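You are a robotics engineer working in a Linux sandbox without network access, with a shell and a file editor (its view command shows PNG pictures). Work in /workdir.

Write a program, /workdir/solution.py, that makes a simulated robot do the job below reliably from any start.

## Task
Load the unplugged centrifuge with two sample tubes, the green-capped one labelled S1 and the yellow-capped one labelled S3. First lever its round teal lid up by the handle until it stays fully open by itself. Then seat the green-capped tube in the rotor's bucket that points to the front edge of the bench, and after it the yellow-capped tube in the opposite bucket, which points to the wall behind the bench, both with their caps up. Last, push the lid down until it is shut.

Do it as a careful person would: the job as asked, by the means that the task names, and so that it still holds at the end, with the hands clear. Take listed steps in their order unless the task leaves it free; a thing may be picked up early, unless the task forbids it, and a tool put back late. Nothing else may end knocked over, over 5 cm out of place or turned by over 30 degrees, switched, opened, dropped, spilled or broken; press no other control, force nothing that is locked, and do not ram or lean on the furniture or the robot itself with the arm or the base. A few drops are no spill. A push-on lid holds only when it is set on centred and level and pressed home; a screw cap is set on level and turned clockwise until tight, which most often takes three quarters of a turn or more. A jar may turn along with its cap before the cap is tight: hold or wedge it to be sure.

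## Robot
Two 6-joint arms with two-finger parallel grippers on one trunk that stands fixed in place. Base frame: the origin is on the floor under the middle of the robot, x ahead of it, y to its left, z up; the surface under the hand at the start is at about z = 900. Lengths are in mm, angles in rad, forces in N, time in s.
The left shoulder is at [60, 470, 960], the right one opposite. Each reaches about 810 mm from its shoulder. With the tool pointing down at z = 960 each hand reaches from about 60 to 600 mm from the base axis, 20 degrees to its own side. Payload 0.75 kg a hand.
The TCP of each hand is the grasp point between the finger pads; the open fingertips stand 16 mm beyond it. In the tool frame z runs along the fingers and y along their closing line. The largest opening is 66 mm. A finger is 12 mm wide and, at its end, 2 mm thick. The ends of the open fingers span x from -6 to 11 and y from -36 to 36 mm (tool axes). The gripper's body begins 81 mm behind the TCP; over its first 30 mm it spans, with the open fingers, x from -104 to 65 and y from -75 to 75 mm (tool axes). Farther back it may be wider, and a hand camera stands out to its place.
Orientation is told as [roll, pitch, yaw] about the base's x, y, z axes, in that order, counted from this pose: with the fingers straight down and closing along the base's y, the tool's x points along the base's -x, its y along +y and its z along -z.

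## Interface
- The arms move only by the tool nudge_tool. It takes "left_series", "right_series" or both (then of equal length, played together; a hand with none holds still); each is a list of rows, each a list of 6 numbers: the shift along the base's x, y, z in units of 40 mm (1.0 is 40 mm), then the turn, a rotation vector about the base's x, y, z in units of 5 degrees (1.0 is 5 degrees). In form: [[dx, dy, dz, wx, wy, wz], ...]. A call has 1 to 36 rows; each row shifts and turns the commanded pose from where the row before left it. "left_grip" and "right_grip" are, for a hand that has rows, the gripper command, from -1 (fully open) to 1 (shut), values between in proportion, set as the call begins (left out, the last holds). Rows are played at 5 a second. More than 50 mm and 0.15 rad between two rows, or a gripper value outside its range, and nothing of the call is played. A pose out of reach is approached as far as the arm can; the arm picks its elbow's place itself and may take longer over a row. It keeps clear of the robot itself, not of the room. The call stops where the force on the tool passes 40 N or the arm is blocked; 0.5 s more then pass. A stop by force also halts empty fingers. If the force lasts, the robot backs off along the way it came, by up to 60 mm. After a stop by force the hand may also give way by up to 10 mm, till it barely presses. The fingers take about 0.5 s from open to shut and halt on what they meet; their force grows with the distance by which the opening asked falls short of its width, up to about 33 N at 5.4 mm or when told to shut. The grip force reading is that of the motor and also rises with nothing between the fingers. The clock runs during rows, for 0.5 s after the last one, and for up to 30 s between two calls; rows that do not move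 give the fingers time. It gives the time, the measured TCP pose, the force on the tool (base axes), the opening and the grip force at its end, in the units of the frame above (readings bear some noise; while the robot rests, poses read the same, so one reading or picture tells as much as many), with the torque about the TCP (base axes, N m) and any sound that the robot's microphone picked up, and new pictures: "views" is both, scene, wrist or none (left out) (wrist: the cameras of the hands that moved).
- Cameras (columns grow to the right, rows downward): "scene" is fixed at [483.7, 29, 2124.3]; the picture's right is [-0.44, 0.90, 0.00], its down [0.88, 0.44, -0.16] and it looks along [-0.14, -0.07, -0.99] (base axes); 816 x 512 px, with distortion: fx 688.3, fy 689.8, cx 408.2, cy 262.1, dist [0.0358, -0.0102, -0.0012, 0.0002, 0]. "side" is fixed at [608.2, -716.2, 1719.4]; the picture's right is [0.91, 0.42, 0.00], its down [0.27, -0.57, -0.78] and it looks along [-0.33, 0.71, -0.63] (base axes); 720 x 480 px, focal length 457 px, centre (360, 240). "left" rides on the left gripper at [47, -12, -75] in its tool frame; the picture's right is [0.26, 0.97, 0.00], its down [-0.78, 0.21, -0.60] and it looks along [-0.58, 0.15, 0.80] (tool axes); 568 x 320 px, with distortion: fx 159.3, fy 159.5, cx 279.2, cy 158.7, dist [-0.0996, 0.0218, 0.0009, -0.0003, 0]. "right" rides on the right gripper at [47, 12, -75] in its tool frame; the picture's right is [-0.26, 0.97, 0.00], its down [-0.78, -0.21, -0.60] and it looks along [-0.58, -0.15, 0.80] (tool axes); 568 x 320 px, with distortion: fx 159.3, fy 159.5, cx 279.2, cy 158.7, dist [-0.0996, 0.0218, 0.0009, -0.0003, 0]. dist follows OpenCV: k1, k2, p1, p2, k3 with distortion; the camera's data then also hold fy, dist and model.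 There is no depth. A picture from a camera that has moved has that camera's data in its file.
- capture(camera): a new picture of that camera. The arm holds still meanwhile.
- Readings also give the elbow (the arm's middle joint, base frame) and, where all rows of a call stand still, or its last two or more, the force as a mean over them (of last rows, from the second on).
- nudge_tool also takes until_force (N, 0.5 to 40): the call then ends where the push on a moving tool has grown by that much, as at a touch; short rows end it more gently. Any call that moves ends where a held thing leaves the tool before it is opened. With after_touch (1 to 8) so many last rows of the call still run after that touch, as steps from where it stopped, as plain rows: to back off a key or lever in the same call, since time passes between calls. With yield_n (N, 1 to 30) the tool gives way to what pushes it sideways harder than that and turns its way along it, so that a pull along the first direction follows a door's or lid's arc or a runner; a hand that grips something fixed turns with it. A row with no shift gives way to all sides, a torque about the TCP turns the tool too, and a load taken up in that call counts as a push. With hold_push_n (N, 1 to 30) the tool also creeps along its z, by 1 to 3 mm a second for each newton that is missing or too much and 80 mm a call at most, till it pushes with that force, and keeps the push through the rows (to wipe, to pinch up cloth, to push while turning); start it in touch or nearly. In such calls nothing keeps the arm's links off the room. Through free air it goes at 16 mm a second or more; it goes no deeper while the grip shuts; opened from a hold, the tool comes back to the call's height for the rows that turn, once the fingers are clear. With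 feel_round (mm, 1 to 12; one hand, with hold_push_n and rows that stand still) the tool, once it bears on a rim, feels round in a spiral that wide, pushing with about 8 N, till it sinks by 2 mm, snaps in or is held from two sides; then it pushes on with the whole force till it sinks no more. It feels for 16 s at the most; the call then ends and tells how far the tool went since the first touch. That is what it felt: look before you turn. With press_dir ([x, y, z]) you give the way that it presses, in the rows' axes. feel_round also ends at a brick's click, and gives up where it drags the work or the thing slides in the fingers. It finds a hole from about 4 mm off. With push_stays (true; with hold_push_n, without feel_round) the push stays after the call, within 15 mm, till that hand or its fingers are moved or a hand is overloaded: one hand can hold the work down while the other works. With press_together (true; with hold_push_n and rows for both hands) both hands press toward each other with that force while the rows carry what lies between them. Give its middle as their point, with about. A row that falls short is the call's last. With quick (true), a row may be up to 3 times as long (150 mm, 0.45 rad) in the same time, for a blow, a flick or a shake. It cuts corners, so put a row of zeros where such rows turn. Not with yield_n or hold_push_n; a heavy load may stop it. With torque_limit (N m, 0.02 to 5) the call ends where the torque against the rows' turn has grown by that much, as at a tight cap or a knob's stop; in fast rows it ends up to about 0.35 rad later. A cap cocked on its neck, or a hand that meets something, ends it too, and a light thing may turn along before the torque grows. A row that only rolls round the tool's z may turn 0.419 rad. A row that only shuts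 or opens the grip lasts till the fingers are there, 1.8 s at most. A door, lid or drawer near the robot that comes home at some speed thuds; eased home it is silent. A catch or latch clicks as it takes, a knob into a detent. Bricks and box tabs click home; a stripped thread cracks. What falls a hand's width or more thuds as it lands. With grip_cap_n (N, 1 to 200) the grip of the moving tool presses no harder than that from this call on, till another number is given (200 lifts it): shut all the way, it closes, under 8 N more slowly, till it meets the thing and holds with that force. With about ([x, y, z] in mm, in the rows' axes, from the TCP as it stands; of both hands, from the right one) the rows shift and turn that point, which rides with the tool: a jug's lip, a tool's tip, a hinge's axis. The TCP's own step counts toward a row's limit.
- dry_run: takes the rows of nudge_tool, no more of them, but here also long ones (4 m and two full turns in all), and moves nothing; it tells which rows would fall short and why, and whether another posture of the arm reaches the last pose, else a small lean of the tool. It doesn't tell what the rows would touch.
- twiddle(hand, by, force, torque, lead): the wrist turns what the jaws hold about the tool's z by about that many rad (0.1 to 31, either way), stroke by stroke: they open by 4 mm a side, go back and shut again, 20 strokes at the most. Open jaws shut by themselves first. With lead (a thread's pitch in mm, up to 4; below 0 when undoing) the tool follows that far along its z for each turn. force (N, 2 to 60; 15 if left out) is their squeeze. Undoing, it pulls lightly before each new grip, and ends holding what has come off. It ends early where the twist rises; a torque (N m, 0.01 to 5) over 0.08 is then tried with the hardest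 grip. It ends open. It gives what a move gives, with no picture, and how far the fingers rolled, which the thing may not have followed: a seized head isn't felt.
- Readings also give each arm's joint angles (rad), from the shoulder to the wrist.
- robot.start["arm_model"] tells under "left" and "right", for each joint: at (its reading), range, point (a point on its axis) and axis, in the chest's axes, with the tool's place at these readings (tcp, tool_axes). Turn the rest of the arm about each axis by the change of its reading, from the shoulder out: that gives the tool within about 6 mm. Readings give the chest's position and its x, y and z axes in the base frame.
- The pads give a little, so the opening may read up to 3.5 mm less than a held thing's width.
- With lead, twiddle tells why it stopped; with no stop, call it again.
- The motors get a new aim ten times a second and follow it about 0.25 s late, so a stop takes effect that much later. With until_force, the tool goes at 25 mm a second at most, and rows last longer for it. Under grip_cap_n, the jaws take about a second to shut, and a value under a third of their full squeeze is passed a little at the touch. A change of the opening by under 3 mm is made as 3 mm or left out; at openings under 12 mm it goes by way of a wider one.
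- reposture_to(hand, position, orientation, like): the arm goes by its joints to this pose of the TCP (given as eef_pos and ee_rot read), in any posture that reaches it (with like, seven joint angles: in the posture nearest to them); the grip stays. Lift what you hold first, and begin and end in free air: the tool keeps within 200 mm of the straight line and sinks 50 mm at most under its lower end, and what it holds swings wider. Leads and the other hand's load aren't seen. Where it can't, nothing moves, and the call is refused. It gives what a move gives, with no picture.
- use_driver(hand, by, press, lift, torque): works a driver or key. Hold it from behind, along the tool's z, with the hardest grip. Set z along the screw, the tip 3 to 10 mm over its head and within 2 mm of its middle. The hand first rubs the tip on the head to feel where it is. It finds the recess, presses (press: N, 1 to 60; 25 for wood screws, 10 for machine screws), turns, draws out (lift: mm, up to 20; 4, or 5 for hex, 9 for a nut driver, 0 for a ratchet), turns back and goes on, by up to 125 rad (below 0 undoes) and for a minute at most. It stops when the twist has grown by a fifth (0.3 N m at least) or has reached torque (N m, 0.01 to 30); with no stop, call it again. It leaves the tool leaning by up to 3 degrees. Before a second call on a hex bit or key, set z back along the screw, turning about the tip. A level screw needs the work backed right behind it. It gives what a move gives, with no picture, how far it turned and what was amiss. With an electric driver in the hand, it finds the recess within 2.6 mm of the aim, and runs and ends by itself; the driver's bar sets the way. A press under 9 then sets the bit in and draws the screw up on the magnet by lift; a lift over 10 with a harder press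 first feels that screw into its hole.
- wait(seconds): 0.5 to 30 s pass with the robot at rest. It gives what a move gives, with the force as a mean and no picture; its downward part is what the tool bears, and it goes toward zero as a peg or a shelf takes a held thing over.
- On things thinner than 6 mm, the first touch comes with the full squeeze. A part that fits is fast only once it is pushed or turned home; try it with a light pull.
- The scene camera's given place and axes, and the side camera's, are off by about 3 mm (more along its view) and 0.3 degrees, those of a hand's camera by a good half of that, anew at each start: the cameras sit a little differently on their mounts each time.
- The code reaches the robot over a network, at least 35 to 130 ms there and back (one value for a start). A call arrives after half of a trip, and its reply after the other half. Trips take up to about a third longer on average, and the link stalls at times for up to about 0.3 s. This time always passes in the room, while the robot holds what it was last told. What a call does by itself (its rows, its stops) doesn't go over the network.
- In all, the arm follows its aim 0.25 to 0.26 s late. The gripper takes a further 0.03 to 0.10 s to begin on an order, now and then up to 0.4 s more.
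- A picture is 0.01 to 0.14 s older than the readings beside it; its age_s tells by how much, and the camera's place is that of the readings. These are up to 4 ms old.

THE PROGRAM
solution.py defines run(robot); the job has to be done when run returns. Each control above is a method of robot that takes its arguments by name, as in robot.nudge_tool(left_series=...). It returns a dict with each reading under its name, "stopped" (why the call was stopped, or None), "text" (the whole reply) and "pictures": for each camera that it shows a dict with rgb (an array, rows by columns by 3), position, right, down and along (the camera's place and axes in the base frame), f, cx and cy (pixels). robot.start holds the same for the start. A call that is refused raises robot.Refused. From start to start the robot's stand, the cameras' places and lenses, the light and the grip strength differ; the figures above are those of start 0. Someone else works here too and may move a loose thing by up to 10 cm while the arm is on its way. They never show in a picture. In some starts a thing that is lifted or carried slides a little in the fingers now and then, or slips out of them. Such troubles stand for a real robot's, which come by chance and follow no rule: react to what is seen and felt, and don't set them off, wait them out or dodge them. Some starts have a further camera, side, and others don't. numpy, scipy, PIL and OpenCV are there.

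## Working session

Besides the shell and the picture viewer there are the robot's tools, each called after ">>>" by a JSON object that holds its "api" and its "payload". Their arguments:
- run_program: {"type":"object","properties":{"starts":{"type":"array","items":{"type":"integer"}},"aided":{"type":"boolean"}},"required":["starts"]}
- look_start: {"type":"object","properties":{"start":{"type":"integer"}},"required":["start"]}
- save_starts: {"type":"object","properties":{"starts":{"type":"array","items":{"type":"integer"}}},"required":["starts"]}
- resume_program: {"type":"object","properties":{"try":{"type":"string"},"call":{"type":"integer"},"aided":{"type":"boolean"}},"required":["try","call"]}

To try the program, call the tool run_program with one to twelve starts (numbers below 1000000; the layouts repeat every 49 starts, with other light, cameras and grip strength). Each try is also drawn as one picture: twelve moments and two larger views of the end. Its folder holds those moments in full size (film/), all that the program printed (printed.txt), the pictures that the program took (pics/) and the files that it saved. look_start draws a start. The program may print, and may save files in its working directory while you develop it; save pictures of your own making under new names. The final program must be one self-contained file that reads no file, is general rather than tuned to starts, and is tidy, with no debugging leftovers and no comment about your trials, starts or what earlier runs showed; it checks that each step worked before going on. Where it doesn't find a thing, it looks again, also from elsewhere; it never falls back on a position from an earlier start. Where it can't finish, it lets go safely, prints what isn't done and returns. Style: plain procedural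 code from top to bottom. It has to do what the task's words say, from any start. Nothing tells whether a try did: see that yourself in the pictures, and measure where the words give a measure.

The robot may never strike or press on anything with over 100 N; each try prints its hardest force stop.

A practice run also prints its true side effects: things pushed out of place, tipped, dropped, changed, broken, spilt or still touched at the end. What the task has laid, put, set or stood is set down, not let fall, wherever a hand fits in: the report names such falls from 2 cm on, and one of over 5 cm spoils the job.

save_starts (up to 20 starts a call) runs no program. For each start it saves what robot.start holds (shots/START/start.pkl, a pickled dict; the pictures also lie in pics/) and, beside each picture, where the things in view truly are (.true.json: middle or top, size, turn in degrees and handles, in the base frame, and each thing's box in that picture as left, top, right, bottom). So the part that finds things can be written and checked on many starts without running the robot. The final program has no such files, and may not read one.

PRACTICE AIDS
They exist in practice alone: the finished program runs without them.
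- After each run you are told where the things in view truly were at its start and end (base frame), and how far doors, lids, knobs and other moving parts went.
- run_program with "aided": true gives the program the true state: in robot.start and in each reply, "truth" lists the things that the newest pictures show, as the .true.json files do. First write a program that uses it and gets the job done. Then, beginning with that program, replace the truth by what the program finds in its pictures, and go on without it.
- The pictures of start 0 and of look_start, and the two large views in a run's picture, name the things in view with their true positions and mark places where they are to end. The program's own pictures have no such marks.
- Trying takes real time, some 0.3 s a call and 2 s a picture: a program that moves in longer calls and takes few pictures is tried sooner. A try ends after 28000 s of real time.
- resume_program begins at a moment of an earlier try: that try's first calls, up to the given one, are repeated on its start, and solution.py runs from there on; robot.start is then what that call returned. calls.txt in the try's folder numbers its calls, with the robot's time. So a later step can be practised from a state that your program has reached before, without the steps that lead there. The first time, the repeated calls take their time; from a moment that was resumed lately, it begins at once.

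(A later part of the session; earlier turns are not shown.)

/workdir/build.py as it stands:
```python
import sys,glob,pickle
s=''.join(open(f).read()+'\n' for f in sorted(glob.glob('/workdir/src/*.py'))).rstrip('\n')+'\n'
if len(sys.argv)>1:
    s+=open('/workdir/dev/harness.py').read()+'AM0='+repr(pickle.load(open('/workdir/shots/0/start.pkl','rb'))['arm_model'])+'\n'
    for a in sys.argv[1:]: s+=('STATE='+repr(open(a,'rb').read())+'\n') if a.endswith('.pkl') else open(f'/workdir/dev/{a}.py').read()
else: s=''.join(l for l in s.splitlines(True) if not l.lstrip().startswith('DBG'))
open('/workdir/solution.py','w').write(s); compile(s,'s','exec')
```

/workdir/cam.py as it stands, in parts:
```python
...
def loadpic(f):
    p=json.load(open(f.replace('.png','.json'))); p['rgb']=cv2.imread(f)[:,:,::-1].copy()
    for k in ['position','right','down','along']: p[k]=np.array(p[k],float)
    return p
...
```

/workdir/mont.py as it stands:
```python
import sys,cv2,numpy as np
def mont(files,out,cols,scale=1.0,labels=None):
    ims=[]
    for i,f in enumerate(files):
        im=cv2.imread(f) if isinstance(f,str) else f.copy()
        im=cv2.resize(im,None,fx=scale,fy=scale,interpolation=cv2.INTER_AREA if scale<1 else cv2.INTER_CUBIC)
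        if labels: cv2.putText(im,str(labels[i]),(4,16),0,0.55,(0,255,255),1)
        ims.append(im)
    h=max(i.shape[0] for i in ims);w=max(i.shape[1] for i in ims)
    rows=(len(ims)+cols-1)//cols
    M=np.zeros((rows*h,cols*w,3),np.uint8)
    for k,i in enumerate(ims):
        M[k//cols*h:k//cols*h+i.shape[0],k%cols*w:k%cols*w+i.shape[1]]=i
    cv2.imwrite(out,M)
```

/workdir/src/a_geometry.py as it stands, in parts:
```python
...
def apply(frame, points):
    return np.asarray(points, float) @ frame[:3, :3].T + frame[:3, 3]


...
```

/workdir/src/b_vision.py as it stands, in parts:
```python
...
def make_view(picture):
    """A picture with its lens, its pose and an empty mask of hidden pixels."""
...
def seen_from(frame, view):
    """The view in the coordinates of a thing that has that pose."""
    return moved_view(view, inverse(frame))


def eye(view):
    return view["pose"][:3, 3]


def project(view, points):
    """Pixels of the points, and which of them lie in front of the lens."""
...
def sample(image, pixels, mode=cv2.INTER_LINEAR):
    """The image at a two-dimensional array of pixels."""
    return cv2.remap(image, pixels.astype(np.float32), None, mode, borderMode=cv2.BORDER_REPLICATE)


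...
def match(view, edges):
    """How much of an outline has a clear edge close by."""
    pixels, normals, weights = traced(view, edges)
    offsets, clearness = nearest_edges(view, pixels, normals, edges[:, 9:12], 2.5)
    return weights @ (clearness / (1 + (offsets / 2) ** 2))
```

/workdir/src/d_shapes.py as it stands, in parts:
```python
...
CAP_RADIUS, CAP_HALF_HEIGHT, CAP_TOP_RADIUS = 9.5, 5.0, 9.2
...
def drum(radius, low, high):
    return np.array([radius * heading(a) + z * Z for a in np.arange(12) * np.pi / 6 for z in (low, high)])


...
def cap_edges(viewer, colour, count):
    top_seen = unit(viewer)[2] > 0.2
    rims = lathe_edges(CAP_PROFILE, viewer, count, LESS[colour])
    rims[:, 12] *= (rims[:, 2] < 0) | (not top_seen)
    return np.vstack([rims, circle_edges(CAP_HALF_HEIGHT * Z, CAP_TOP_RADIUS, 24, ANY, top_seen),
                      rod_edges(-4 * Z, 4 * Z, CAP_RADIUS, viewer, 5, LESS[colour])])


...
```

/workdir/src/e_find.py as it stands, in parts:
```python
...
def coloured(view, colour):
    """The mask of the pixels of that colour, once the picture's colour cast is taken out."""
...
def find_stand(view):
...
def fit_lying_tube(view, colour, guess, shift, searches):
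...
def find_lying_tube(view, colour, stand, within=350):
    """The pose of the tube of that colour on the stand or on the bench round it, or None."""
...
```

>>> {"api": "run_program", "payload": {"starts": [5,2,7,19]}}

```text
start 5: the program ran to its end; ended at 150 s after 80 calls; force stops 4, the hardest at 40 N; side effects: none; picture: runs/035_start5/film.png
truly, at the start (base frame, mm): centrifuge lid middle [540.0, 51.0, 1063.0], turned to -0.0 degrees (shut 0.0, open 100.0); sample tube middle [522.0, -200.0, 938.0], turned -90.0 degrees; sample tube middle [522.0, -320.0, 938.0], turned -90.0 degrees; notebook cover middle [490.0, 500.0, 912.0], turned to -0.0 degrees (shut 0.0, open 175.0); notebook middle [490.0, 500.0, 905.0], turned -90.0 degrees; tube cap middle [493.0, -320.0, 938.0], turned -90.0 degrees; bench centrifuge cord middle [557.0, 328.0, 911.0]; tube cap middle [493.0, -200.0, 938.0], turned -90.0 degrees; tube stand middle [540.0, -260.0, 915.0], turned -90.0 degrees; marker pen middle [650.0, 500.0, 909.0], turned -90.0 degrees
truly, at the end (base frame, mm): centrifuge lid middle [540.0, 213.0, 1187.0], turned to 100.0 degrees (shut 0.0, open 100.0); sample tube middle [488.0, -169.0, 909.0], turned 104.0 degrees; left centrifuge bucket top [485.0, 50.0, 980.0], turned 0.0 degrees; sample tube middle [522.0, -322.0, 938.0], turned -90.0 degrees; right centrifuge bucket top [595.0, 50.0, 980.0], turned 0.0 degrees; centrifuge rotor middle [540.0, 50.0, 994.0], turned to -0.0 degrees (shut 0.0, open 360.0); bench centrifuge middle [540.0, 52.0, 976.0], turned 0.0 degrees; tube cap middle [493.0, -322.0, 938.0], turned -90.0 degrees; tube cap middle [459.0, -175.0, 909.0], turned 104.0 degrees; centrifuge mains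 switch middle [635.0, -84.0, 941.0], turned to -12.0 degrees (shut -12.0, open 12.0); tube stand middle [540.0, -260.0, 915.0], turned -90.0 degrees
truly, parts that move: centrifuge lid turns from 0 (shut) to 100 (open) degrees: -0 at the start, -0 to 100 on the way, 100 at the end; notebook cover turns from 0 (shut) to 175 (open) degrees: -0 at the start, -0 to -0 on the way, -0 at the end; centrifuge rotor turns from 0 (shut) to 360 (open) degrees: -0 at the start, -0 to -0 on the way, -0 at the end; centrifuge mains switch turns from -12 (shut) to 12 (open) degrees: -12 at the start, -12 to -12 on the way, -12 at the end; centrifuge start button slides from 0 (shut) to 3 (open) mm: -0 at the start, -0 to -0 on the way, -0 at the end

start 2: the program ran to its end; ended at 151 s after 81 calls; force stops 0; side effects: none; picture: runs/035_start2/film.png
truly, at the start (base frame, mm): centrifuge lid middle [540.0, 51.0, 1063.0], turned to -0.0 degrees (shut 0.0, open 100.0); sample tube middle [522.0, -200.0, 938.0], turned -90.0 degrees; sample tube middle [522.0, -320.0, 938.0], turned -90.0 degrees; notebook cover middle [490.0, 500.0, 912.0], turned to -0.0 degrees (shut 0.0, open 175.0); notebook middle [490.0, 500.0, 905.0], turned -90.0 degrees; tube cap middle [493.0, -320.0, 938.0], turned -90.0 degrees; bench centrifuge cord middle [557.0, 328.0, 911.0]; tube cap middle [493.0, -200.0, 938.0], turned -90.0 degrees; tube stand middle [540.0, -260.0, 915.0], turned -90.0 degrees; marker pen middle [650.0, 500.0, 909.0], turned -90.0 degrees
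truly, at the end (base frame, mm): centrifuge lid middle [540.0, 213.0, 1187.0], turned to 100.0 degrees (shut 0.0, open 100.0); sample tube middle [541.0, -94.0, 909.0], turned 86.0 degrees; left centrifuge bucket top [485.0, 50.0, 980.0], turned 0.0 degrees; sample tube middle [523.0, -321.0, 938.0], turned -90.0 degrees; right centrifuge bucket top [595.0, 50.0, 980.0], turned 0.0 degrees; centrifuge rotor middle [540.0, 50.0, 994.0], turned to -0.0 degrees (shut 0.0, open 360.0); bench centrifuge middle [540.0, 52.0, 976.0], turned 0.0 degrees; centrifuge start button middle [570.0, -82.0, 942.0], slid to -0.0 (shut 0.0, open 3.0); tube cap middle [511.0, -92.0, 909.0], turned 86.0 degrees; tube cap middle [493.0, -321.0, 938.0], turned -90.0 degrees; centrifuge stop button middle [598.0, -82.0, 942.0], slid to -0.0 (shut 0.0, open 3.0); centrifuge mains switch middle [635.0, -84.0, 941.0], turned to -12.0 degrees (shut -12.0, open 12.0); tube stand middle [540.0, -260.0, 915.0], turned -90.0 degrees; bench centrifuge cord middle [557.0, 328.0, 911.0]
truly, parts that move: centrifuge lid turns from 0 (shut) to 100 (open) degrees: -0 at the start, -0 to 100 on the way, 100 at the end; notebook cover turns from 0 (shut) to 175 (open) degrees: -0 at the start, -0 to -0 on the way, -0 at the end; centrifuge rotor turns from 0 (shut) to 360 (open) degrees: -0 at the start, -0 to -0 on the way, -0 at the end; centrifuge start button slides from 0 (shut) to 3 (open) mm: -0 at the start, -0 to -0 on the way, -0 at the end; centrifuge stop button slides from 0 (shut) to 3 (open) mm: -0 at the start, -0 to -0 on the way, -0 at the end; centrifuge mains switch turns from -12 (shut) to 12 (open) degrees: -12 at the start, -12 to -12 on the way, -12 at the end; lid lock bolt slides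 from 0 (shut) to 20 (open) mm: -0 at the start, -0 to -0 on the way, -0 at the end

start 7: the program ran to its end; ended at 372 s after 188 calls; force stops 0; side effects: none; picture: runs/035_start7/film.png
truly, at the start (base frame, mm): centrifuge lid middle [440.0, 151.0, 1063.0], turned to -0.0 degrees (shut 0.0, open 100.0); sample tube middle [422.0, -100.0, 938.0], turned -90.0 degrees; sample tube middle [422.0, -220.0, 938.0], turned -90.0 degrees; notebook cover middle [390.0, 600.0, 912.0], turned to -0.0 degrees (shut 0.0, open 175.0); bench centrifuge cord middle [457.0, 428.0, 911.0]; notebook middle [390.0, 600.0, 905.0], turned -90.0 degrees; tube cap middle [393.0, -220.0, 938.0], turned -90.0 degrees; marker pen middle [550.0, 600.0, 909.0], turned -90.0 degrees; centrifuge rotor middle [440.0, 150.0, 994.0], turned to -0.0 degrees (shut 0.0, open 360.0); bench centrifuge middle [440.0, 152.0, 976.0], turned 0.0 degrees; gas manifold middle [622.0, -615.0, 994.0], turned -90.0 degrees; tube stand middle [440.0, -160.0, 915.0], turned -90.0 degrees; vial head middle [669.0, -583.0, 998.0], turned -90.0 degrees; vial head middle [661.0, -646.0, 1000.0], turned -90.0 degrees; tube cap middle [393.0, -100.0, 938.0], turned -90.0 degrees
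truly, at the end (base frame, mm): centrifuge lid middle [440.0, 151.0, 1063.0], turned to -0.0 degrees (shut 0.0, open 100.0); sample tube middle [384.0, 147.0, 1012.0], turned -102.0 degrees; sample tube middle [495.0, 154.0, 1012.0], turned -122.0 degrees; notebook cover middle [390.0, 600.0, 912.0], turned to -0.0 degrees (shut 0.0, open 175.0); bench centrifuge cord middle [457.0, 428.0, 911.0]; notebook middle [390.0, 600.0, 905.0], turned -90.0 degrees; tube cap middle [384.0, 147.0, 1042.0], turned -102.0 degrees; tube cap middle [495.0, 154.0, 1042.0], turned -122.0 degrees; centrifuge rotor middle [440.0, 150.0, 994.0], turned to 3.2 degrees (shut 0.0, open 360.0); marker pen middle [550.0, 600.0, 909.0], turned -90.0 degrees; gas manifold middle [622.0, -615.0, 994.0], turned -90.0 degrees; tube stand middle [440.0, -160.0, 915.0], turned -90.0 degrees; vial head middle [669.0, -583.0, 998.0], turned -90.0 degrees; bench centrifuge middle [440.0, 152.0, 976.0], turned 0.0 degrees; vial head middle [661.0, -646.0, 1000.0], turned -90.0 degrees
truly, parts that move: centrifuge lid turns from 0 (shut) to 100 (open) degrees: -0 at the start, -0 to 100 on the way, -0 at the end; notebook cover turns from 0 (shut) to 175 (open) degrees: -0 at the start, -0 to -0 on the way, -0 at the end; centrifuge rotor turns from 0 (shut) to 360 (open) degrees: -0 at the start, -2.6 to 3.2 on the way, 3.2 at the end; centrifuge start button slides from 0 (shut) to 3 (open) mm: -0 at the start, -0 to -0 on the way, -0 at the end; centrifuge stop button slides from 0 (shut) to 3 (open) mm: -0 at the start, -0 to -0 on the way, -0 at the end; centrifuge mains switch turns from -12 (shut) to 12 (open) degrees: -12 at the start, -12 to -12 on the way, -12 at the end; lid lock bolt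 slides from 0 (shut) to 20 (open) mm: -0 at the start, -0 to -0 on the way, -0 at the end

start 19: the program ran to its end; ended at 428 s after 222 calls; force stops 0; side effects: none; picture: runs/035_start19/film.png
truly, at the start (base frame, mm): centrifuge lid middle [590.0, 101.0, 1063.0], turned to -0.0 degrees (shut 0.0, open 100.0); sample tube middle [572.0, -150.0, 938.0], turned -90.0 degrees; sample tube middle [572.0, -270.0, 938.0], turned -90.0 degrees; notebook cover middle [540.0, 550.0, 912.0], turned to -0.0 degrees (shut 0.0, open 175.0); notebook middle [540.0, 550.0, 905.0], turned -90.0 degrees; tube cap middle [543.0, -270.0, 938.0], turned -90.0 degrees; bench centrifuge cord middle [607.0, 378.0, 911.0]
truly, at the end (base frame, mm): centrifuge lid middle [590.0, 263.0, 1187.0], turned to 100.0 degrees (shut 0.0, open 100.0); sample tube middle [535.0, 100.0, 1012.0], turned -122.0 degrees; left centrifuge bucket top [535.0, 100.0, 980.0], turned 0.0 degrees; sample tube middle [545.0, -272.0, 936.0], turned -59.0 degrees; right centrifuge bucket top [645.0, 100.0, 980.0], turned 0.0 degrees; tube cap middle [534.0, -270.0, 908.0], turned -59.0 degrees; tube stand middle [598.0, -207.0, 915.0], turned -92.0 degrees; tube cap middle [535.0, 100.0, 1042.0], turned -122.0 degrees; centrifuge rotor middle [590.0, 100.0, 994.0], turned to -0.0 degrees (shut 0.0, open 360.0); centrifuge start button middle [620.0, -32.0, 942.0], slid to -0.0 (shut 0.0, open 3.0); centrifuge stop button middle [648.0, -32.0, 942.0], slid to -0.0 (shut 0.0, open 3.0); bench centrifuge middle [590.0, 102.0, 976.0], turned 0.0 degrees; centrifuge mains switch middle [685.0, -34.0, 941.0], turned to -12.0 degrees (shut -12.0, open 12.0); sample bottle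 middle [919.0, -334.0, 957.0], turned -22.0 degrees
truly, parts that move: centrifuge lid turns from 0 (shut) to 100 (open) degrees: -0 at the start, -0 to 100 on the way, 100 at the end; notebook cover turns from 0 (shut) to 175 (open) degrees: -0 at the start, -0 to -0 on the way, -0 at the end; centrifuge rotor turns from 0 (shut) to 360 (open) degrees: -0 at the start, -0 to -0 on the way, -0 at the end; centrifuge start button slides from 0 (shut) to 3 (open) mm: -0 at the start, -0 to -0 on the way, -0 at the end; centrifuge stop button slides from 0 (shut) to 3 (open) mm: -0 at the start, -0 to -0 on the way, -0 at the end; centrifuge mains switch turns from -12 (shut) to 12 (open) degrees: -12 at the start, -12 to -12 on the way, -12 at the end
```

```bash
cd /workdir && for s in 5 2 7 19; do echo "== $s"; grep -h -E "CHAOS|^Done|^Not done|^Stopped|Trace" runs/035_start$s/printed.txt | cut -c1-80 | uniq | head -14; done; sed -n '/CHECKPOINT yellow/,$p' runs/035_start19/printed.txt | grep -v '^$' | cut -c1-150 | head -40
```

```text
== 5
CHAOS {'hand': 'right', 'rows': 14}
CHAOS survey [ 488.8 -198.1  938. ] -174
[48] CHAOS drop r t 100.8 [ 503.2 -161.9 1022.1] F [19.  9.  2.] gap 14.8 q [0.4
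CHAOS survey [ 453.9 -172.6  908. ] -169
CHAOS survey [ 454.  -172.6  908. ] -169
CHAOS survey [ 454.  -172.5  908. ] -169
CHAOS survey [ 454.2 -172.6  908. ] -169
CHAOS survey [ 454.  -172.7  908. ] -169
CHAOS survey [ 454.  -172.5  908. ] -169
Not done: seat the green-capped tube, seat the yellow-capped tube, shut the lid
== 2
CHAOS {'hand': 'right', 'rows': 15}
CHAOS survey [ 494.1 -204.1  938. ] -179
[49] CHAOS drop r t 103.2 [ 513.5 -162.9 1017.2] F [23. 10.  4.] gap 14.6 q [0.4
CHAOS survey [512.  -96.5 908. ] 177
CHAOS survey [512.  -96.5 908. ] 176
CHAOS survey [511.7 -96.5 908. ] 176
CHAOS survey [511.7 -96.4 908. ] 176
CHAOS survey [511.9 -96.4 908. ] 176
CHAOS survey [512.  -96.6 908. ] 177
CHAOS survey [511.8 -96.7 908. ] 177
Not done: seat the green-capped tube, seat the yellow-capped tube, shut the lid
== 7
CHAOS {'move': ['lying', 'stand'], 'by': array([67.7, 17.1,  0. ])}
CHAOS survey [399.9 -99.4 938. ] 180
CHAOS survey [400.  -99.3 938. ] 179
CHAOS {'hand': 'right', 'rows': 3}
CHAOS survey [ 399.6 -221.   938. ] -179
[106] CHAOS drop r t 209.2 [ 437.  -221.4  984.5] F [ -0.  -0. -10.] gap 14.6 q 
CHAOS survey [ 397.5 -220.   938. ] 179
Done: both tubes are seated and the lid is shut.
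== 19
CHAOS {'move': ['lying', 'stand'], 'by': array([-59.3,  53.1,   0. ])}
CHAOS survey [ 541.1 -146.8  938. ] -172
CHAOS survey [ 540.8 -146.8  938. ] -172
CHAOS {'hand': 'right', 'rows': 6}
CHAOS survey [ 540.  -265.9  938. ] -177
[107] CHAOS drop r t 211.6 [ 575.8 -264.5 1016.5] F [ 4.  1. -7.] gap 14.6 q [0.
CHAOS survey [ 559.7 -276.5  938. ] -87
CHAOS survey [ 556.5 -124.   938. ] 90
CHAOS survey [ 556.3 -124.2  938. ] 90
CHAOS survey [ 565.7 -123.1  938. ] 88
CHAOS survey [ 570.2 -122.3  938. ] 88
CHAOS survey [ 570.1 -122.3  938. ] 88
CHAOS survey [ 566.2 -275.   938. ] -90
Not done: seat the yellow-capped tube, shut the lid
CHECKPOINT yellow 90
CHAOS {'hand': 'right', 'rows': 6}
    fit[92] share 0.72 sup 91 [ 0.8 -0.6  0.1]
CHAOS survey [ 540.  -265.9  938. ] -177
    fit[95] share 0.81 sup 109 [ 0.2  0.4  0.1 -0.4 -0.8 -0.1]
    believe r [1.5 2.7 0.9] [-0.5 -1.7  0.3] offsets [-0.1 -0.  -0.2  1.2 -0.   2.1] [ 0.2 -0.2 -0.2]
    fit[96] share 0.86 sup 95 [-0.1 -0.1  0.   0.1 -0.1  0. ]
    believe r [-0.1 -0.2  0. ] [ 0.1 -0.1  0. ] offsets [-0.1 -0.  -0.2  1.3 -0.1  2.1] [-0.  -0.3 -0.3]
    fit[96] share 0.64 sup 49 [ 0.  -0.  -0.3]
    fit[98] share 0.73 sup 58 [-0.1  0.1 -0.  -0.2 -0.4  0.1]
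    believe r [-0.4  0.5 -0.1] [-0.1 -0.3  0.1] offsets [ 0.  -0.1 -0.1  1.1 -0.1  2.1] [-0.4 -0.4 -0.4]
    fit[98] share 0.59 sup 52 [-0.   0.1 -0.1]
    fit[102] share 0.63 sup 52 [-0.1  0.  -0.1 -0.1 -0.3 -0.2]
    believe r [-0.2  0.2 -0.2] [-0.1 -0.2 -0.1] offsets [ 0.1 -0.1 -0.1  0.9 -0.2  2.2] [-0.7 -0.4 -0.5]
    fit[102] share 0.55 sup 48 [ 0.  -0.3  0.1]
[105] gripped r t 206.7 [ 585.1 -265.2  952. ] err [ 0.5 -0.3  1.5] [ 0.2 -0.8 -0.1] F [-20.  -7.  -5.] gap 35.7 q [0.4, 0.63, 1.01, -0.1, 1.31, 0.35]
[107] CHAOS drop r t 211.6 [ 575.8 -264.5 1016.5] F [ 4.  1. -7.] gap 14.6 q [0.41, 0.61, 0.83, -0.09, 1.51, 0.34]
    fit[112] share 0.75 sup 96 [ 0.1 -0.6  0.2]
CHAOS survey [ 559.7 -276.5  938. ] -87
    fit[115] share 0.91 sup 116 [-0.1 -0.1  0.1  0.4  0.2  0.2]
    believe r [-0.5 -1.   0.5] [0.6 0.6 0.2] offsets [-0.2 -0.1 -0.1  1.6  0.1  2. ] [-0.5 -0.7 -0.4]
    fit[116] share 0.90 sup 99 [ 0.  -0.   0.1 -0.1  0.1  0. ]
    believe r [ 0.  -0.   0.3] [-0.  0.  0.] offsets [-0.2 -0.1 -0.1  1.6  0.1  2. ] [-0.4 -0.7 -0.3]
    fit[116] share 0.40 sup 31 [-0.4 -1.5 -0.1]
    fit[119] share 0.88 sup 93 [-0.1  0.2  0.  -0.4 -0.2 -0.1]
    believe r [-0.2  0.7  0.1] [-0.2 -0.2  0. ] offsets [-0.  -0.1 -0.1  1.4  0.1  2.1] [-0.5 -0.5 -0.3]
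    fit[119] share 0.34 sup 30 [0.1 0.5 0.2]
    fit[123] share 0.83 sup 57 [-0.1 -0.   0.1 -0.1 -0.2 -0.1]
    believe r [-0.4 -0.   0.2] [-0.1 -0.2 -0.1] offsets [ 0.  -0.1 -0.1  1.3  0.   2.2] [-0.8 -0.6 -0.3]
    fit[123] share 0.36 sup 32 [-0.2 -0.   0.1]
[126] gripped r t 244.0 [ 554.1 -239.9  950. ] err [-0.6 -0.4 -0.9] [ 0.3 -0.4 -0. ] F [ 4.  2. -2.] gap 36.0 q [0.34, 0.65, 0.99, 0.25, 1.42, -1.36]
    fit[130] share 0.76 sup 96 [ 1.1 -0.6  0.1]
CHAOS survey [ 556.5 -124.   938. ] 90
    fit[133] share 0.87 sup 110 [ 0.1  0.1  0.  -0.6  0.6  0. ]
    believe r [1.2 0.4 0.6] [-1.   0.2  0. ] offsets [ 0.2 -0.1 -0.2  0.6  0.2  2.3] [0.4 0.3 0.4]
    fit[134] share 0.89 sup 94 [ 0.   0.1 -0.1 -0.2  0.  -0. ]
    believe r [ 0.   0.2 -0.1] [-0.1  0.   0. ] offsets [ 0.2 -0.1 -0.2  0.6  0.2  2.3] [0.5 0.4 0.4]
    fit[134] share 0.44 sup 34 [-0.4 -0.7 -0.1]
    fit[136] share 0.81 sup 84 [ 0.2 -0.1 -0.2  0.2  0.2  0.1]
    believe r [ 0.4 -0.5 -0.4] [ 0.1  0.1 -0. ] offsets [ 0.1 -0.  -0.2  0.7  0.2  2.2] [0.7 0.3 0.4]
```

View /workdir/runs/035_start19/film.png

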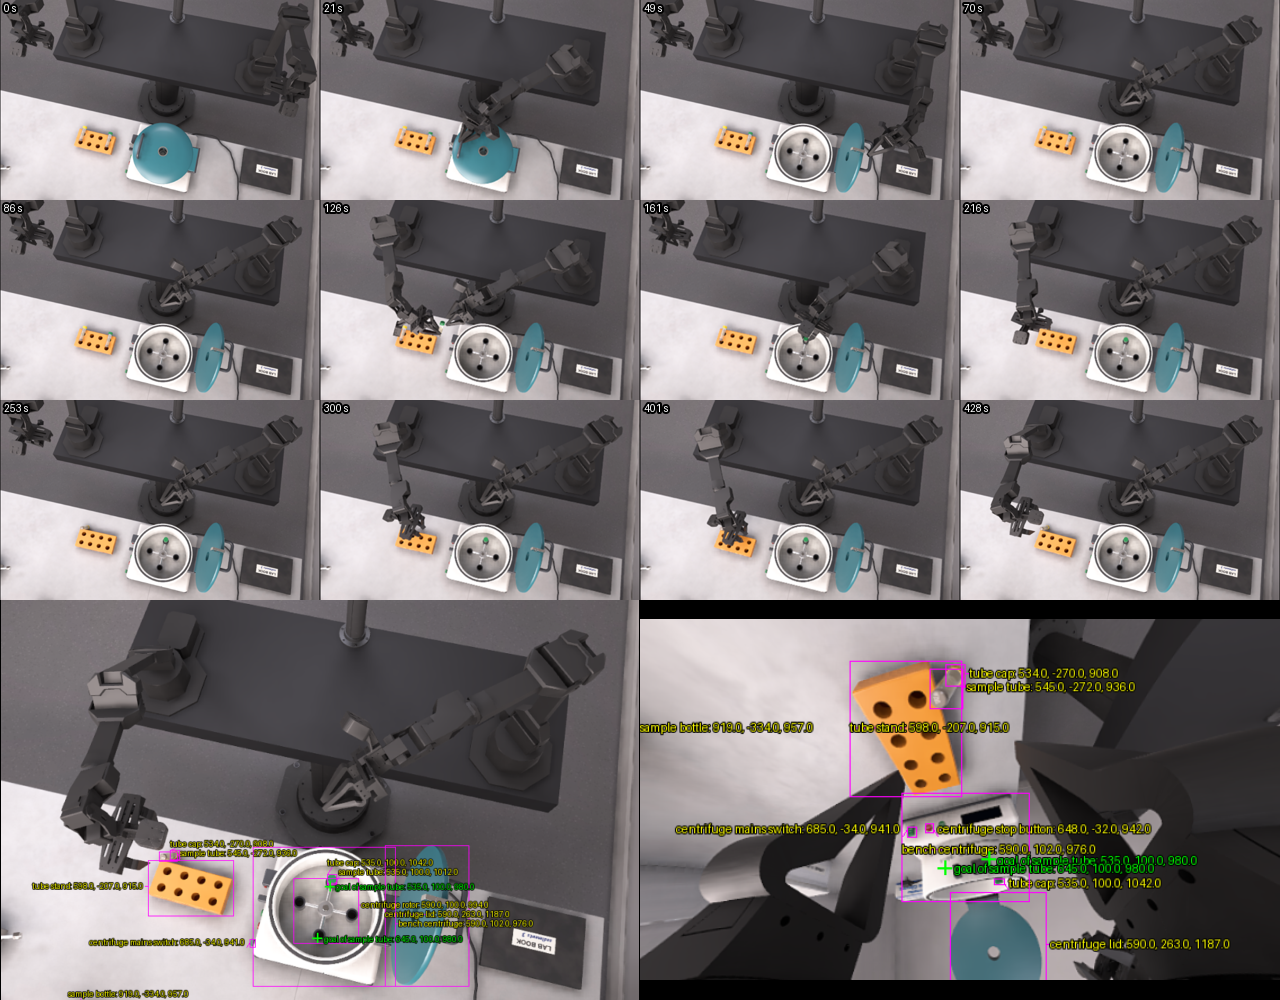

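```bash
cd /workdir && cat dv.py | head -30; ls runs/035_start19/pics | grep scene | tr '\n' ' '
```

```text
import glob,os,sys,json,pickle,time
DBG=0
for f in sorted(glob.glob('/workdir/src/*.py')): exec(compile(open(f).read(),f,'exec'))
from mont import mont
from cam import loadpic,load,centre,STARTS
def draw(view,edges,s=2,im=None,col=(0,0,255)):
    if im is None:
        im=view['rgb'][:,:,::-1].copy(); im[view['hidden']>0]=im[view['hidden']>0]*0.8+(40,0,0)
        im=cv2.resize(im.clip(0,255).astype('uint8'),None,fx=s,fy=s,interpolation=cv2.INTER_CUBIC)
    px,n,w=traced(view,edges); ok=(w>0)&in_sight(view,px[None])[0]
    for u in (px[ok]+.5)*s-.5: cv2.circle(im,tuple(np.round(u*16).astype(int)),12,col,-1,cv2.LINE_AA,4)
    return im
class Replay:
    def __init__(s,run):
        s.d=f'/workdir/runs/{run}/';s.log=pickle.load(open(s.d+'log.pkl','rb'))
        s.start=dict(s.log[0][3]);s.start['pictures']={c:loadpic(s.d+f'pics/000_{c}.png') for c in('left','right','scene')}
        s.n=0
    def file(s,n,cam): return sorted(glob.glob(s.d+f'pics/*_{cam}.png'))[s.pics(cam).index(n)]
    def capture(s,camera): return {'pictures':{camera:loadpic(s.file(s.n,camera))}}
    def pics(s,cam): return [0]+[e[0] for e in s.log if e[1]=='capture' and e[2]['camera']==cam]
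    def look(s,arm,n):
        s.n=n
        for e in s.log:
            if e[0]<n and 'left_eef_pos' in e[3]: rep=e[3]
        take_reading(arm,rep);return look(arm)
000_scene.json 000_scene.png 001_scene.json 001_scene.png 023_scene.json 023_scene.png 025_scene.json 025_scene.png 027_scene.json 027_scene.png 032_scene.json 032_scene.png 039_scene.json 039_scene.png 046_scene.json 046_scene.png 112_scene.json 112_scene.png 114_scene.json 114_scene.png 137_scene.json 137_scene.png 157_scene.json 157_scene.png 176_scene.json 176_scene.png 191_scene.json 191_scene.png 209_scene.json 209_scene.png 230_scene.json 230_scene.png 248_scene.json 248_scene.png 
```

```bash
cd /workdir && cat > x50.py <<'EOF'
from dv import *
def info(f,col):
    v=make_view(loadpic(f));S=find_stand(v)
    if S is None: return None
    T=find_lying_tube(v,col,S)
    if T is None: return None
    _,sh=fit_lying_tube(v,col,T,0.01,0)
    cap=project(v,apply(T,np.vstack([drum(0.7*CAP_RADIUS,-3,3)])))[0]
    t=sample(coloured(v,col).astype(np.uint8),cap[None],cv2.INTER_NEAREST).mean()
    sv=seen_from(T,v);e=cap_edges(eye(sv),col,24);cs=match(sv,e)/e[:,12].sum()
    return sh,t,cs
for n in (137,157,176,191,209,230,248):
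    r=info(f'runs/035_start19/pics/{n:03d}_scene.png','yellow');print(n,None if r is None else np.round(r,2))
for col in('green','yellow'):
    R=[info(f,col) for f in sorted(glob.glob('shots/*/pics/*_scene.png'))+sorted(glob.glob('runs/033*/pics/000_scene.png'))]
    print(col,len(R),sum(r is None for r in R));R=np.array([r for r in R if r]);print(np.sort(R,0)[[0,1,2,len(R)//2]].T.round(2))
# pictures without any lying tube
for col in('green','yellow'):
    R=[info(sorted(glob.glob(d+'/pics/*_scene.png'))[-2],col) for d in sorted(glob.glob('runs/03[03]_*'))]
    print(col,[None if r is None else np.round(r,2).tolist() for r in R])
EOF
python x50.py
```

```text
137 [0.4 1.  0.4]
157 [0.4 0.8 0.5]
176 [0.4 0.8 0.5]
191 [0.4 1.  0.5]
209 [0.4 0.8 0.5]
230 [0.4 0.8 0.5]
248 [0.4 0.8 0.4]
green 72 0
[[0.5 0.5 0.5 0.6]
 [0.8 0.8 0.8 1. ]
 [0.6 0.7 0.7 0.8]]
yellow 72 0
[[0.5 0.5 0.5 0.6]
 [1.  1.  1.  1. ]
 [0.7 0.7 0.7 0.8]]
green [[0.48, 1.0, 0.7], [0.49, 1.0, 0.71], [0.48, 1.0, 0.74], [0.52, 1.0, 0.76], [0.52, 1.0, 0.74], [0.46, 1.0, 0.64], [0.54, 1.0, 0.77], [0.49, 1.0, 0.65], [0.45, 1.0, 0.66], None, [0.45, 1.0, 0.65], None, [0.39, 0.71, 0.69], [0.43, 1.0, 0.76], [0.37, 0.12, 0.59], [0.47, 1.0, 0.73], [0.46, 1.0, 0.62], [0.47, 1.0, 0.71], [0.43, 1.0, 0.77], [0.52, 1.0, 0.64]]
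yellow [[0.41, 1.0, 0.71], [0.44, 0.88, 0.33], [0.43, 1.0, 0.63], [0.53, 1.0, 0.76], None, [0.44, 1.0, 0.74], [0.52, 1.0, 0.76], [0.49, 1.0, 0.74], [0.44, 1.0, 0.72], [0.46, 1.0, 0.84], [0.44, 1.0, 0.8], None, None, [0.46, 1.0, 0.77], None, [0.51, 1.0, 0.74], [0.47, 1.0, 0.78], [0.46, 1.0, 0.7], None, [0.48, 1.0, 0.73]]
```

```bash
cd /workdir && python build.py && grep -n -B3 -A1 "^# -----" solution.py | cut -c1-90; grep -n -i -E "DBG|start [0-9]|trial|debug|open\(|pickle|truth" solution.py; awk 'length>120' solution.py; python - <<'EOF'
import re
s=open('/workdir/solution.py').read()
print(len(re.findall(r'\n\n\n\n',s)),len(re.findall(r'[^\n]\n\ndef ',s)),len(re.findall(r' \n',s)))
EOF
head -12 solution.py; tail -36 solution.py
```

```text
5-X, Y, Z = np.eye(3)
6-
7-
8:# ---------------------------------------------------------------- geometry
9-
--
69-
70-
71-
72:# ---------------------------------------------------------------- cameras
73-
--
149-    return dict(view, hidden=hidden)
150-
151-
152:# ---------------------------------------------------------------- fitting outlines to
153-# An outline is an array with a row for each edge point: its place, its tangent, the w
--
308-    return weights @ (clearness / (1 + (offsets / 2) ** 2))
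309-
310-
311:# ---------------------------------------------------------------- the shapes of the t
312-
--
467-                            circle_edges(RIM_HEIGHT * Z, GASKET_RADII[1], 72, LIGHTER)
468-
469-
470:# ---------------------------------------------------------------- finding things in a
471-
--
638-    return fit["share"] > 0.35 and tinted > 0.15 and length(fit["values"]) < 8
639-
640-
641:# ---------------------------------------------------------------- moving the arms
642-# An arm's "read" pose is what its motors tell. Its "pose" also has what the cameras h
--
892-    return seen
893-
894-
895:# ---------------------------------------------------------------- looking for things
896-
--
933-    return False
934-
935-
936:# ---------------------------------------------------------------- the lid
937-
--
1081-    return False
1082-
1083-
1084:# ---------------------------------------------------------------- the tubes
1085-# Only the right hand reaches the stand and only the left one both buckets, so each t
--
1458-        swing(right, right["tool"])
1459-
1460-
1461:# ---------------------------------------------------------------- the job
1462-
237:    trials = middle + rng.normal(size=(2500, size)) * rng.uniform(0.3, 1.3, (2500, 1))
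239:        score = -0.5 * np.sum(trials ** 2, axis=1)
241:            tried = pixels[:, None] + np.swapaxes(slopes @ (trials - middle).T, 1, 2)
244:        best = trials[np.argsort(-score)[:30]]
247:        trials = np.vstack([best, best[rng.integers(30, size=1200)] + jitter * rng.uniform(0.1, 0.7, (1200, 1))])
1 4 0
import cv2
import numpy as np
from scipy.spatial.transform import Rotation

X, Y, Z = np.eye(3)


# ---------------------------------------------------------------- geometry

def unit(v):
    v = np.asarray(v, float)
    return v / np.maximum(np.linalg.norm(v, axis=-1, keepdims=True), 1e-9)
    if holding(right):
        put_back(right, tube)
        swing(right, right["tool"])


# ---------------------------------------------------------------- the job

def attempt(robot, step, *arguments):
    """Takes a step and tells whether it worked."""
    try:
        return step(*arguments)
    except (RuntimeError, robot.Refused) as trouble:
        print("Stopped:", trouble)
        return False


def do_job(robot, undone):
    """Takes the steps in their order and strikes each from the list once it has been checked."""
    left, right, machine = make_arm(robot, "left"), make_arm(robot, "right"), {}
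    left["other"], right["other"] = right, left
    if not attempt(robot, open_lid, left, machine):
        return
    undone.pop(0)
    for tube in ({"colour": "green", "side": -1}, {"colour": "yellow", "side": 1}):
        if not attempt(robot, load_tube, right, left, machine, tube):
            attempt(robot, set_down, right, left, machine, tube)
            return
        undone.pop(0)
    if attempt(robot, shut_lid, left, machine):
        undone.pop(0)


def run(robot):
    undone = ["open the lid", "seat the green-capped tube", "seat the yellow-capped tube", "shut the lid"]
    do_job(robot, undone)
    print("Not done: " + ", ".join(undone) if undone else "Done: both tubes are seated and the lid is shut.")
```

```bash
cd /workdir && python - <<'EOF'
import re
p='src/b_vision.py';s=open(p).read();s=re.sub(r'\btrials\b','guesses',s);open(p,'w').write(s)
p='src/a_geometry.py';s=open(p).read()
s='''"""Loads the centrifuge: opens its lid, seats the green-capped and the yellow-capped tube, and shuts the lid.

Things are found by fitting their outlines to the pictures. The same fits, in the pictures of the hands'
cameras, correct the poses that the soft arms report. Lengths are in mm, angles in rad, poses are 4 x 4 matrices.
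"""
'''+s.rstrip('\n')+'\n\n';open(p,'w').write(s)
EOF
python build.py; awk 'length>120' solution.py; python - <<'EOF'
import re,random
s=open('/workdir/solution.py').read();print(len(re.findall(r'\n\n\n\n',s)))
random.seed(7);L=[random.randrange(3000,1000000) for _ in range(36)];print(L,[x%49 for x in L])
EOF
sed -n 70,78p solution.py; sed -n '/^def search_outlines/,/^def nearest/p' solution.py; cp solution.py final_036.py
```

```text
0
[342563, 996908, 161176, 417002, 685554, 53631, 78954, 864168, 564913, 101702, 386452, 614097, 63816, 956893, 535084, 228127, 42317, 93122, 457710, 441485, 76248, 255353, 98119, 580814, 448140, 64981, 870017, 595921, 132815, 996473, 237083, 664259, 660911, 614316, 996744, 67867] [4, 3, 15, 12, 44, 25, 15, 4, 41, 27, 38, 29, 18, 21, 4, 32, 30, 22, 1, 44, 4, 14, 21, 17, 35, 7, 22, 32, 25, 9, 21, 15, 48, 3, 35, 2]


def wrapped(angle, period=2 * np.pi):
    return (angle + period / 2) % period - period / 2


# ---------------------------------------------------------------- cameras

def make_view(picture):
def search_outlines(outlines, spread, values, first_blur, rng):
    """A coarse random search round the values for those at which the outlines lie on edges."""
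    size, middle = len(spread), values / spread
    guesses = middle + rng.normal(size=(2500, size)) * rng.uniform(0.3, 1.3, (2500, 1))
    for blur in np.geomspace(first_blur, 0.8, 5):
        score = -0.5 * np.sum(guesses ** 2, axis=1)
        for view, pixels, normals, weights, steps, slopes in linearised(outlines, middle * spread, spread):
            tried = pixels[:, None] + np.swapaxes(slopes @ (guesses - middle).T, 1, 2)
            found = contrast(cv2.GaussianBlur(view["rgb"], (0, 0), blur), tried, normals, steps, blur + 0.3)
            score += 0.5 * weights @ np.where(in_sight(view, tried), found / (np.abs(found) + 0.12), 0.2)
        best = guesses[np.argsort(-score)[:30]]
        middle = best[0]
        jitter = rng.multivariate_normal(np.zeros(size), np.atleast_2d(np.cov(best.T)) + 1e-4 * np.eye(size), 1200)
        guesses = np.vstack([best, best[rng.integers(30, size=1200)] + jitter * rng.uniform(0.1, 0.7, (1200, 1))])
    return middle * spread


def nearest_edges(view, pixels, normals, steps, reach):
```

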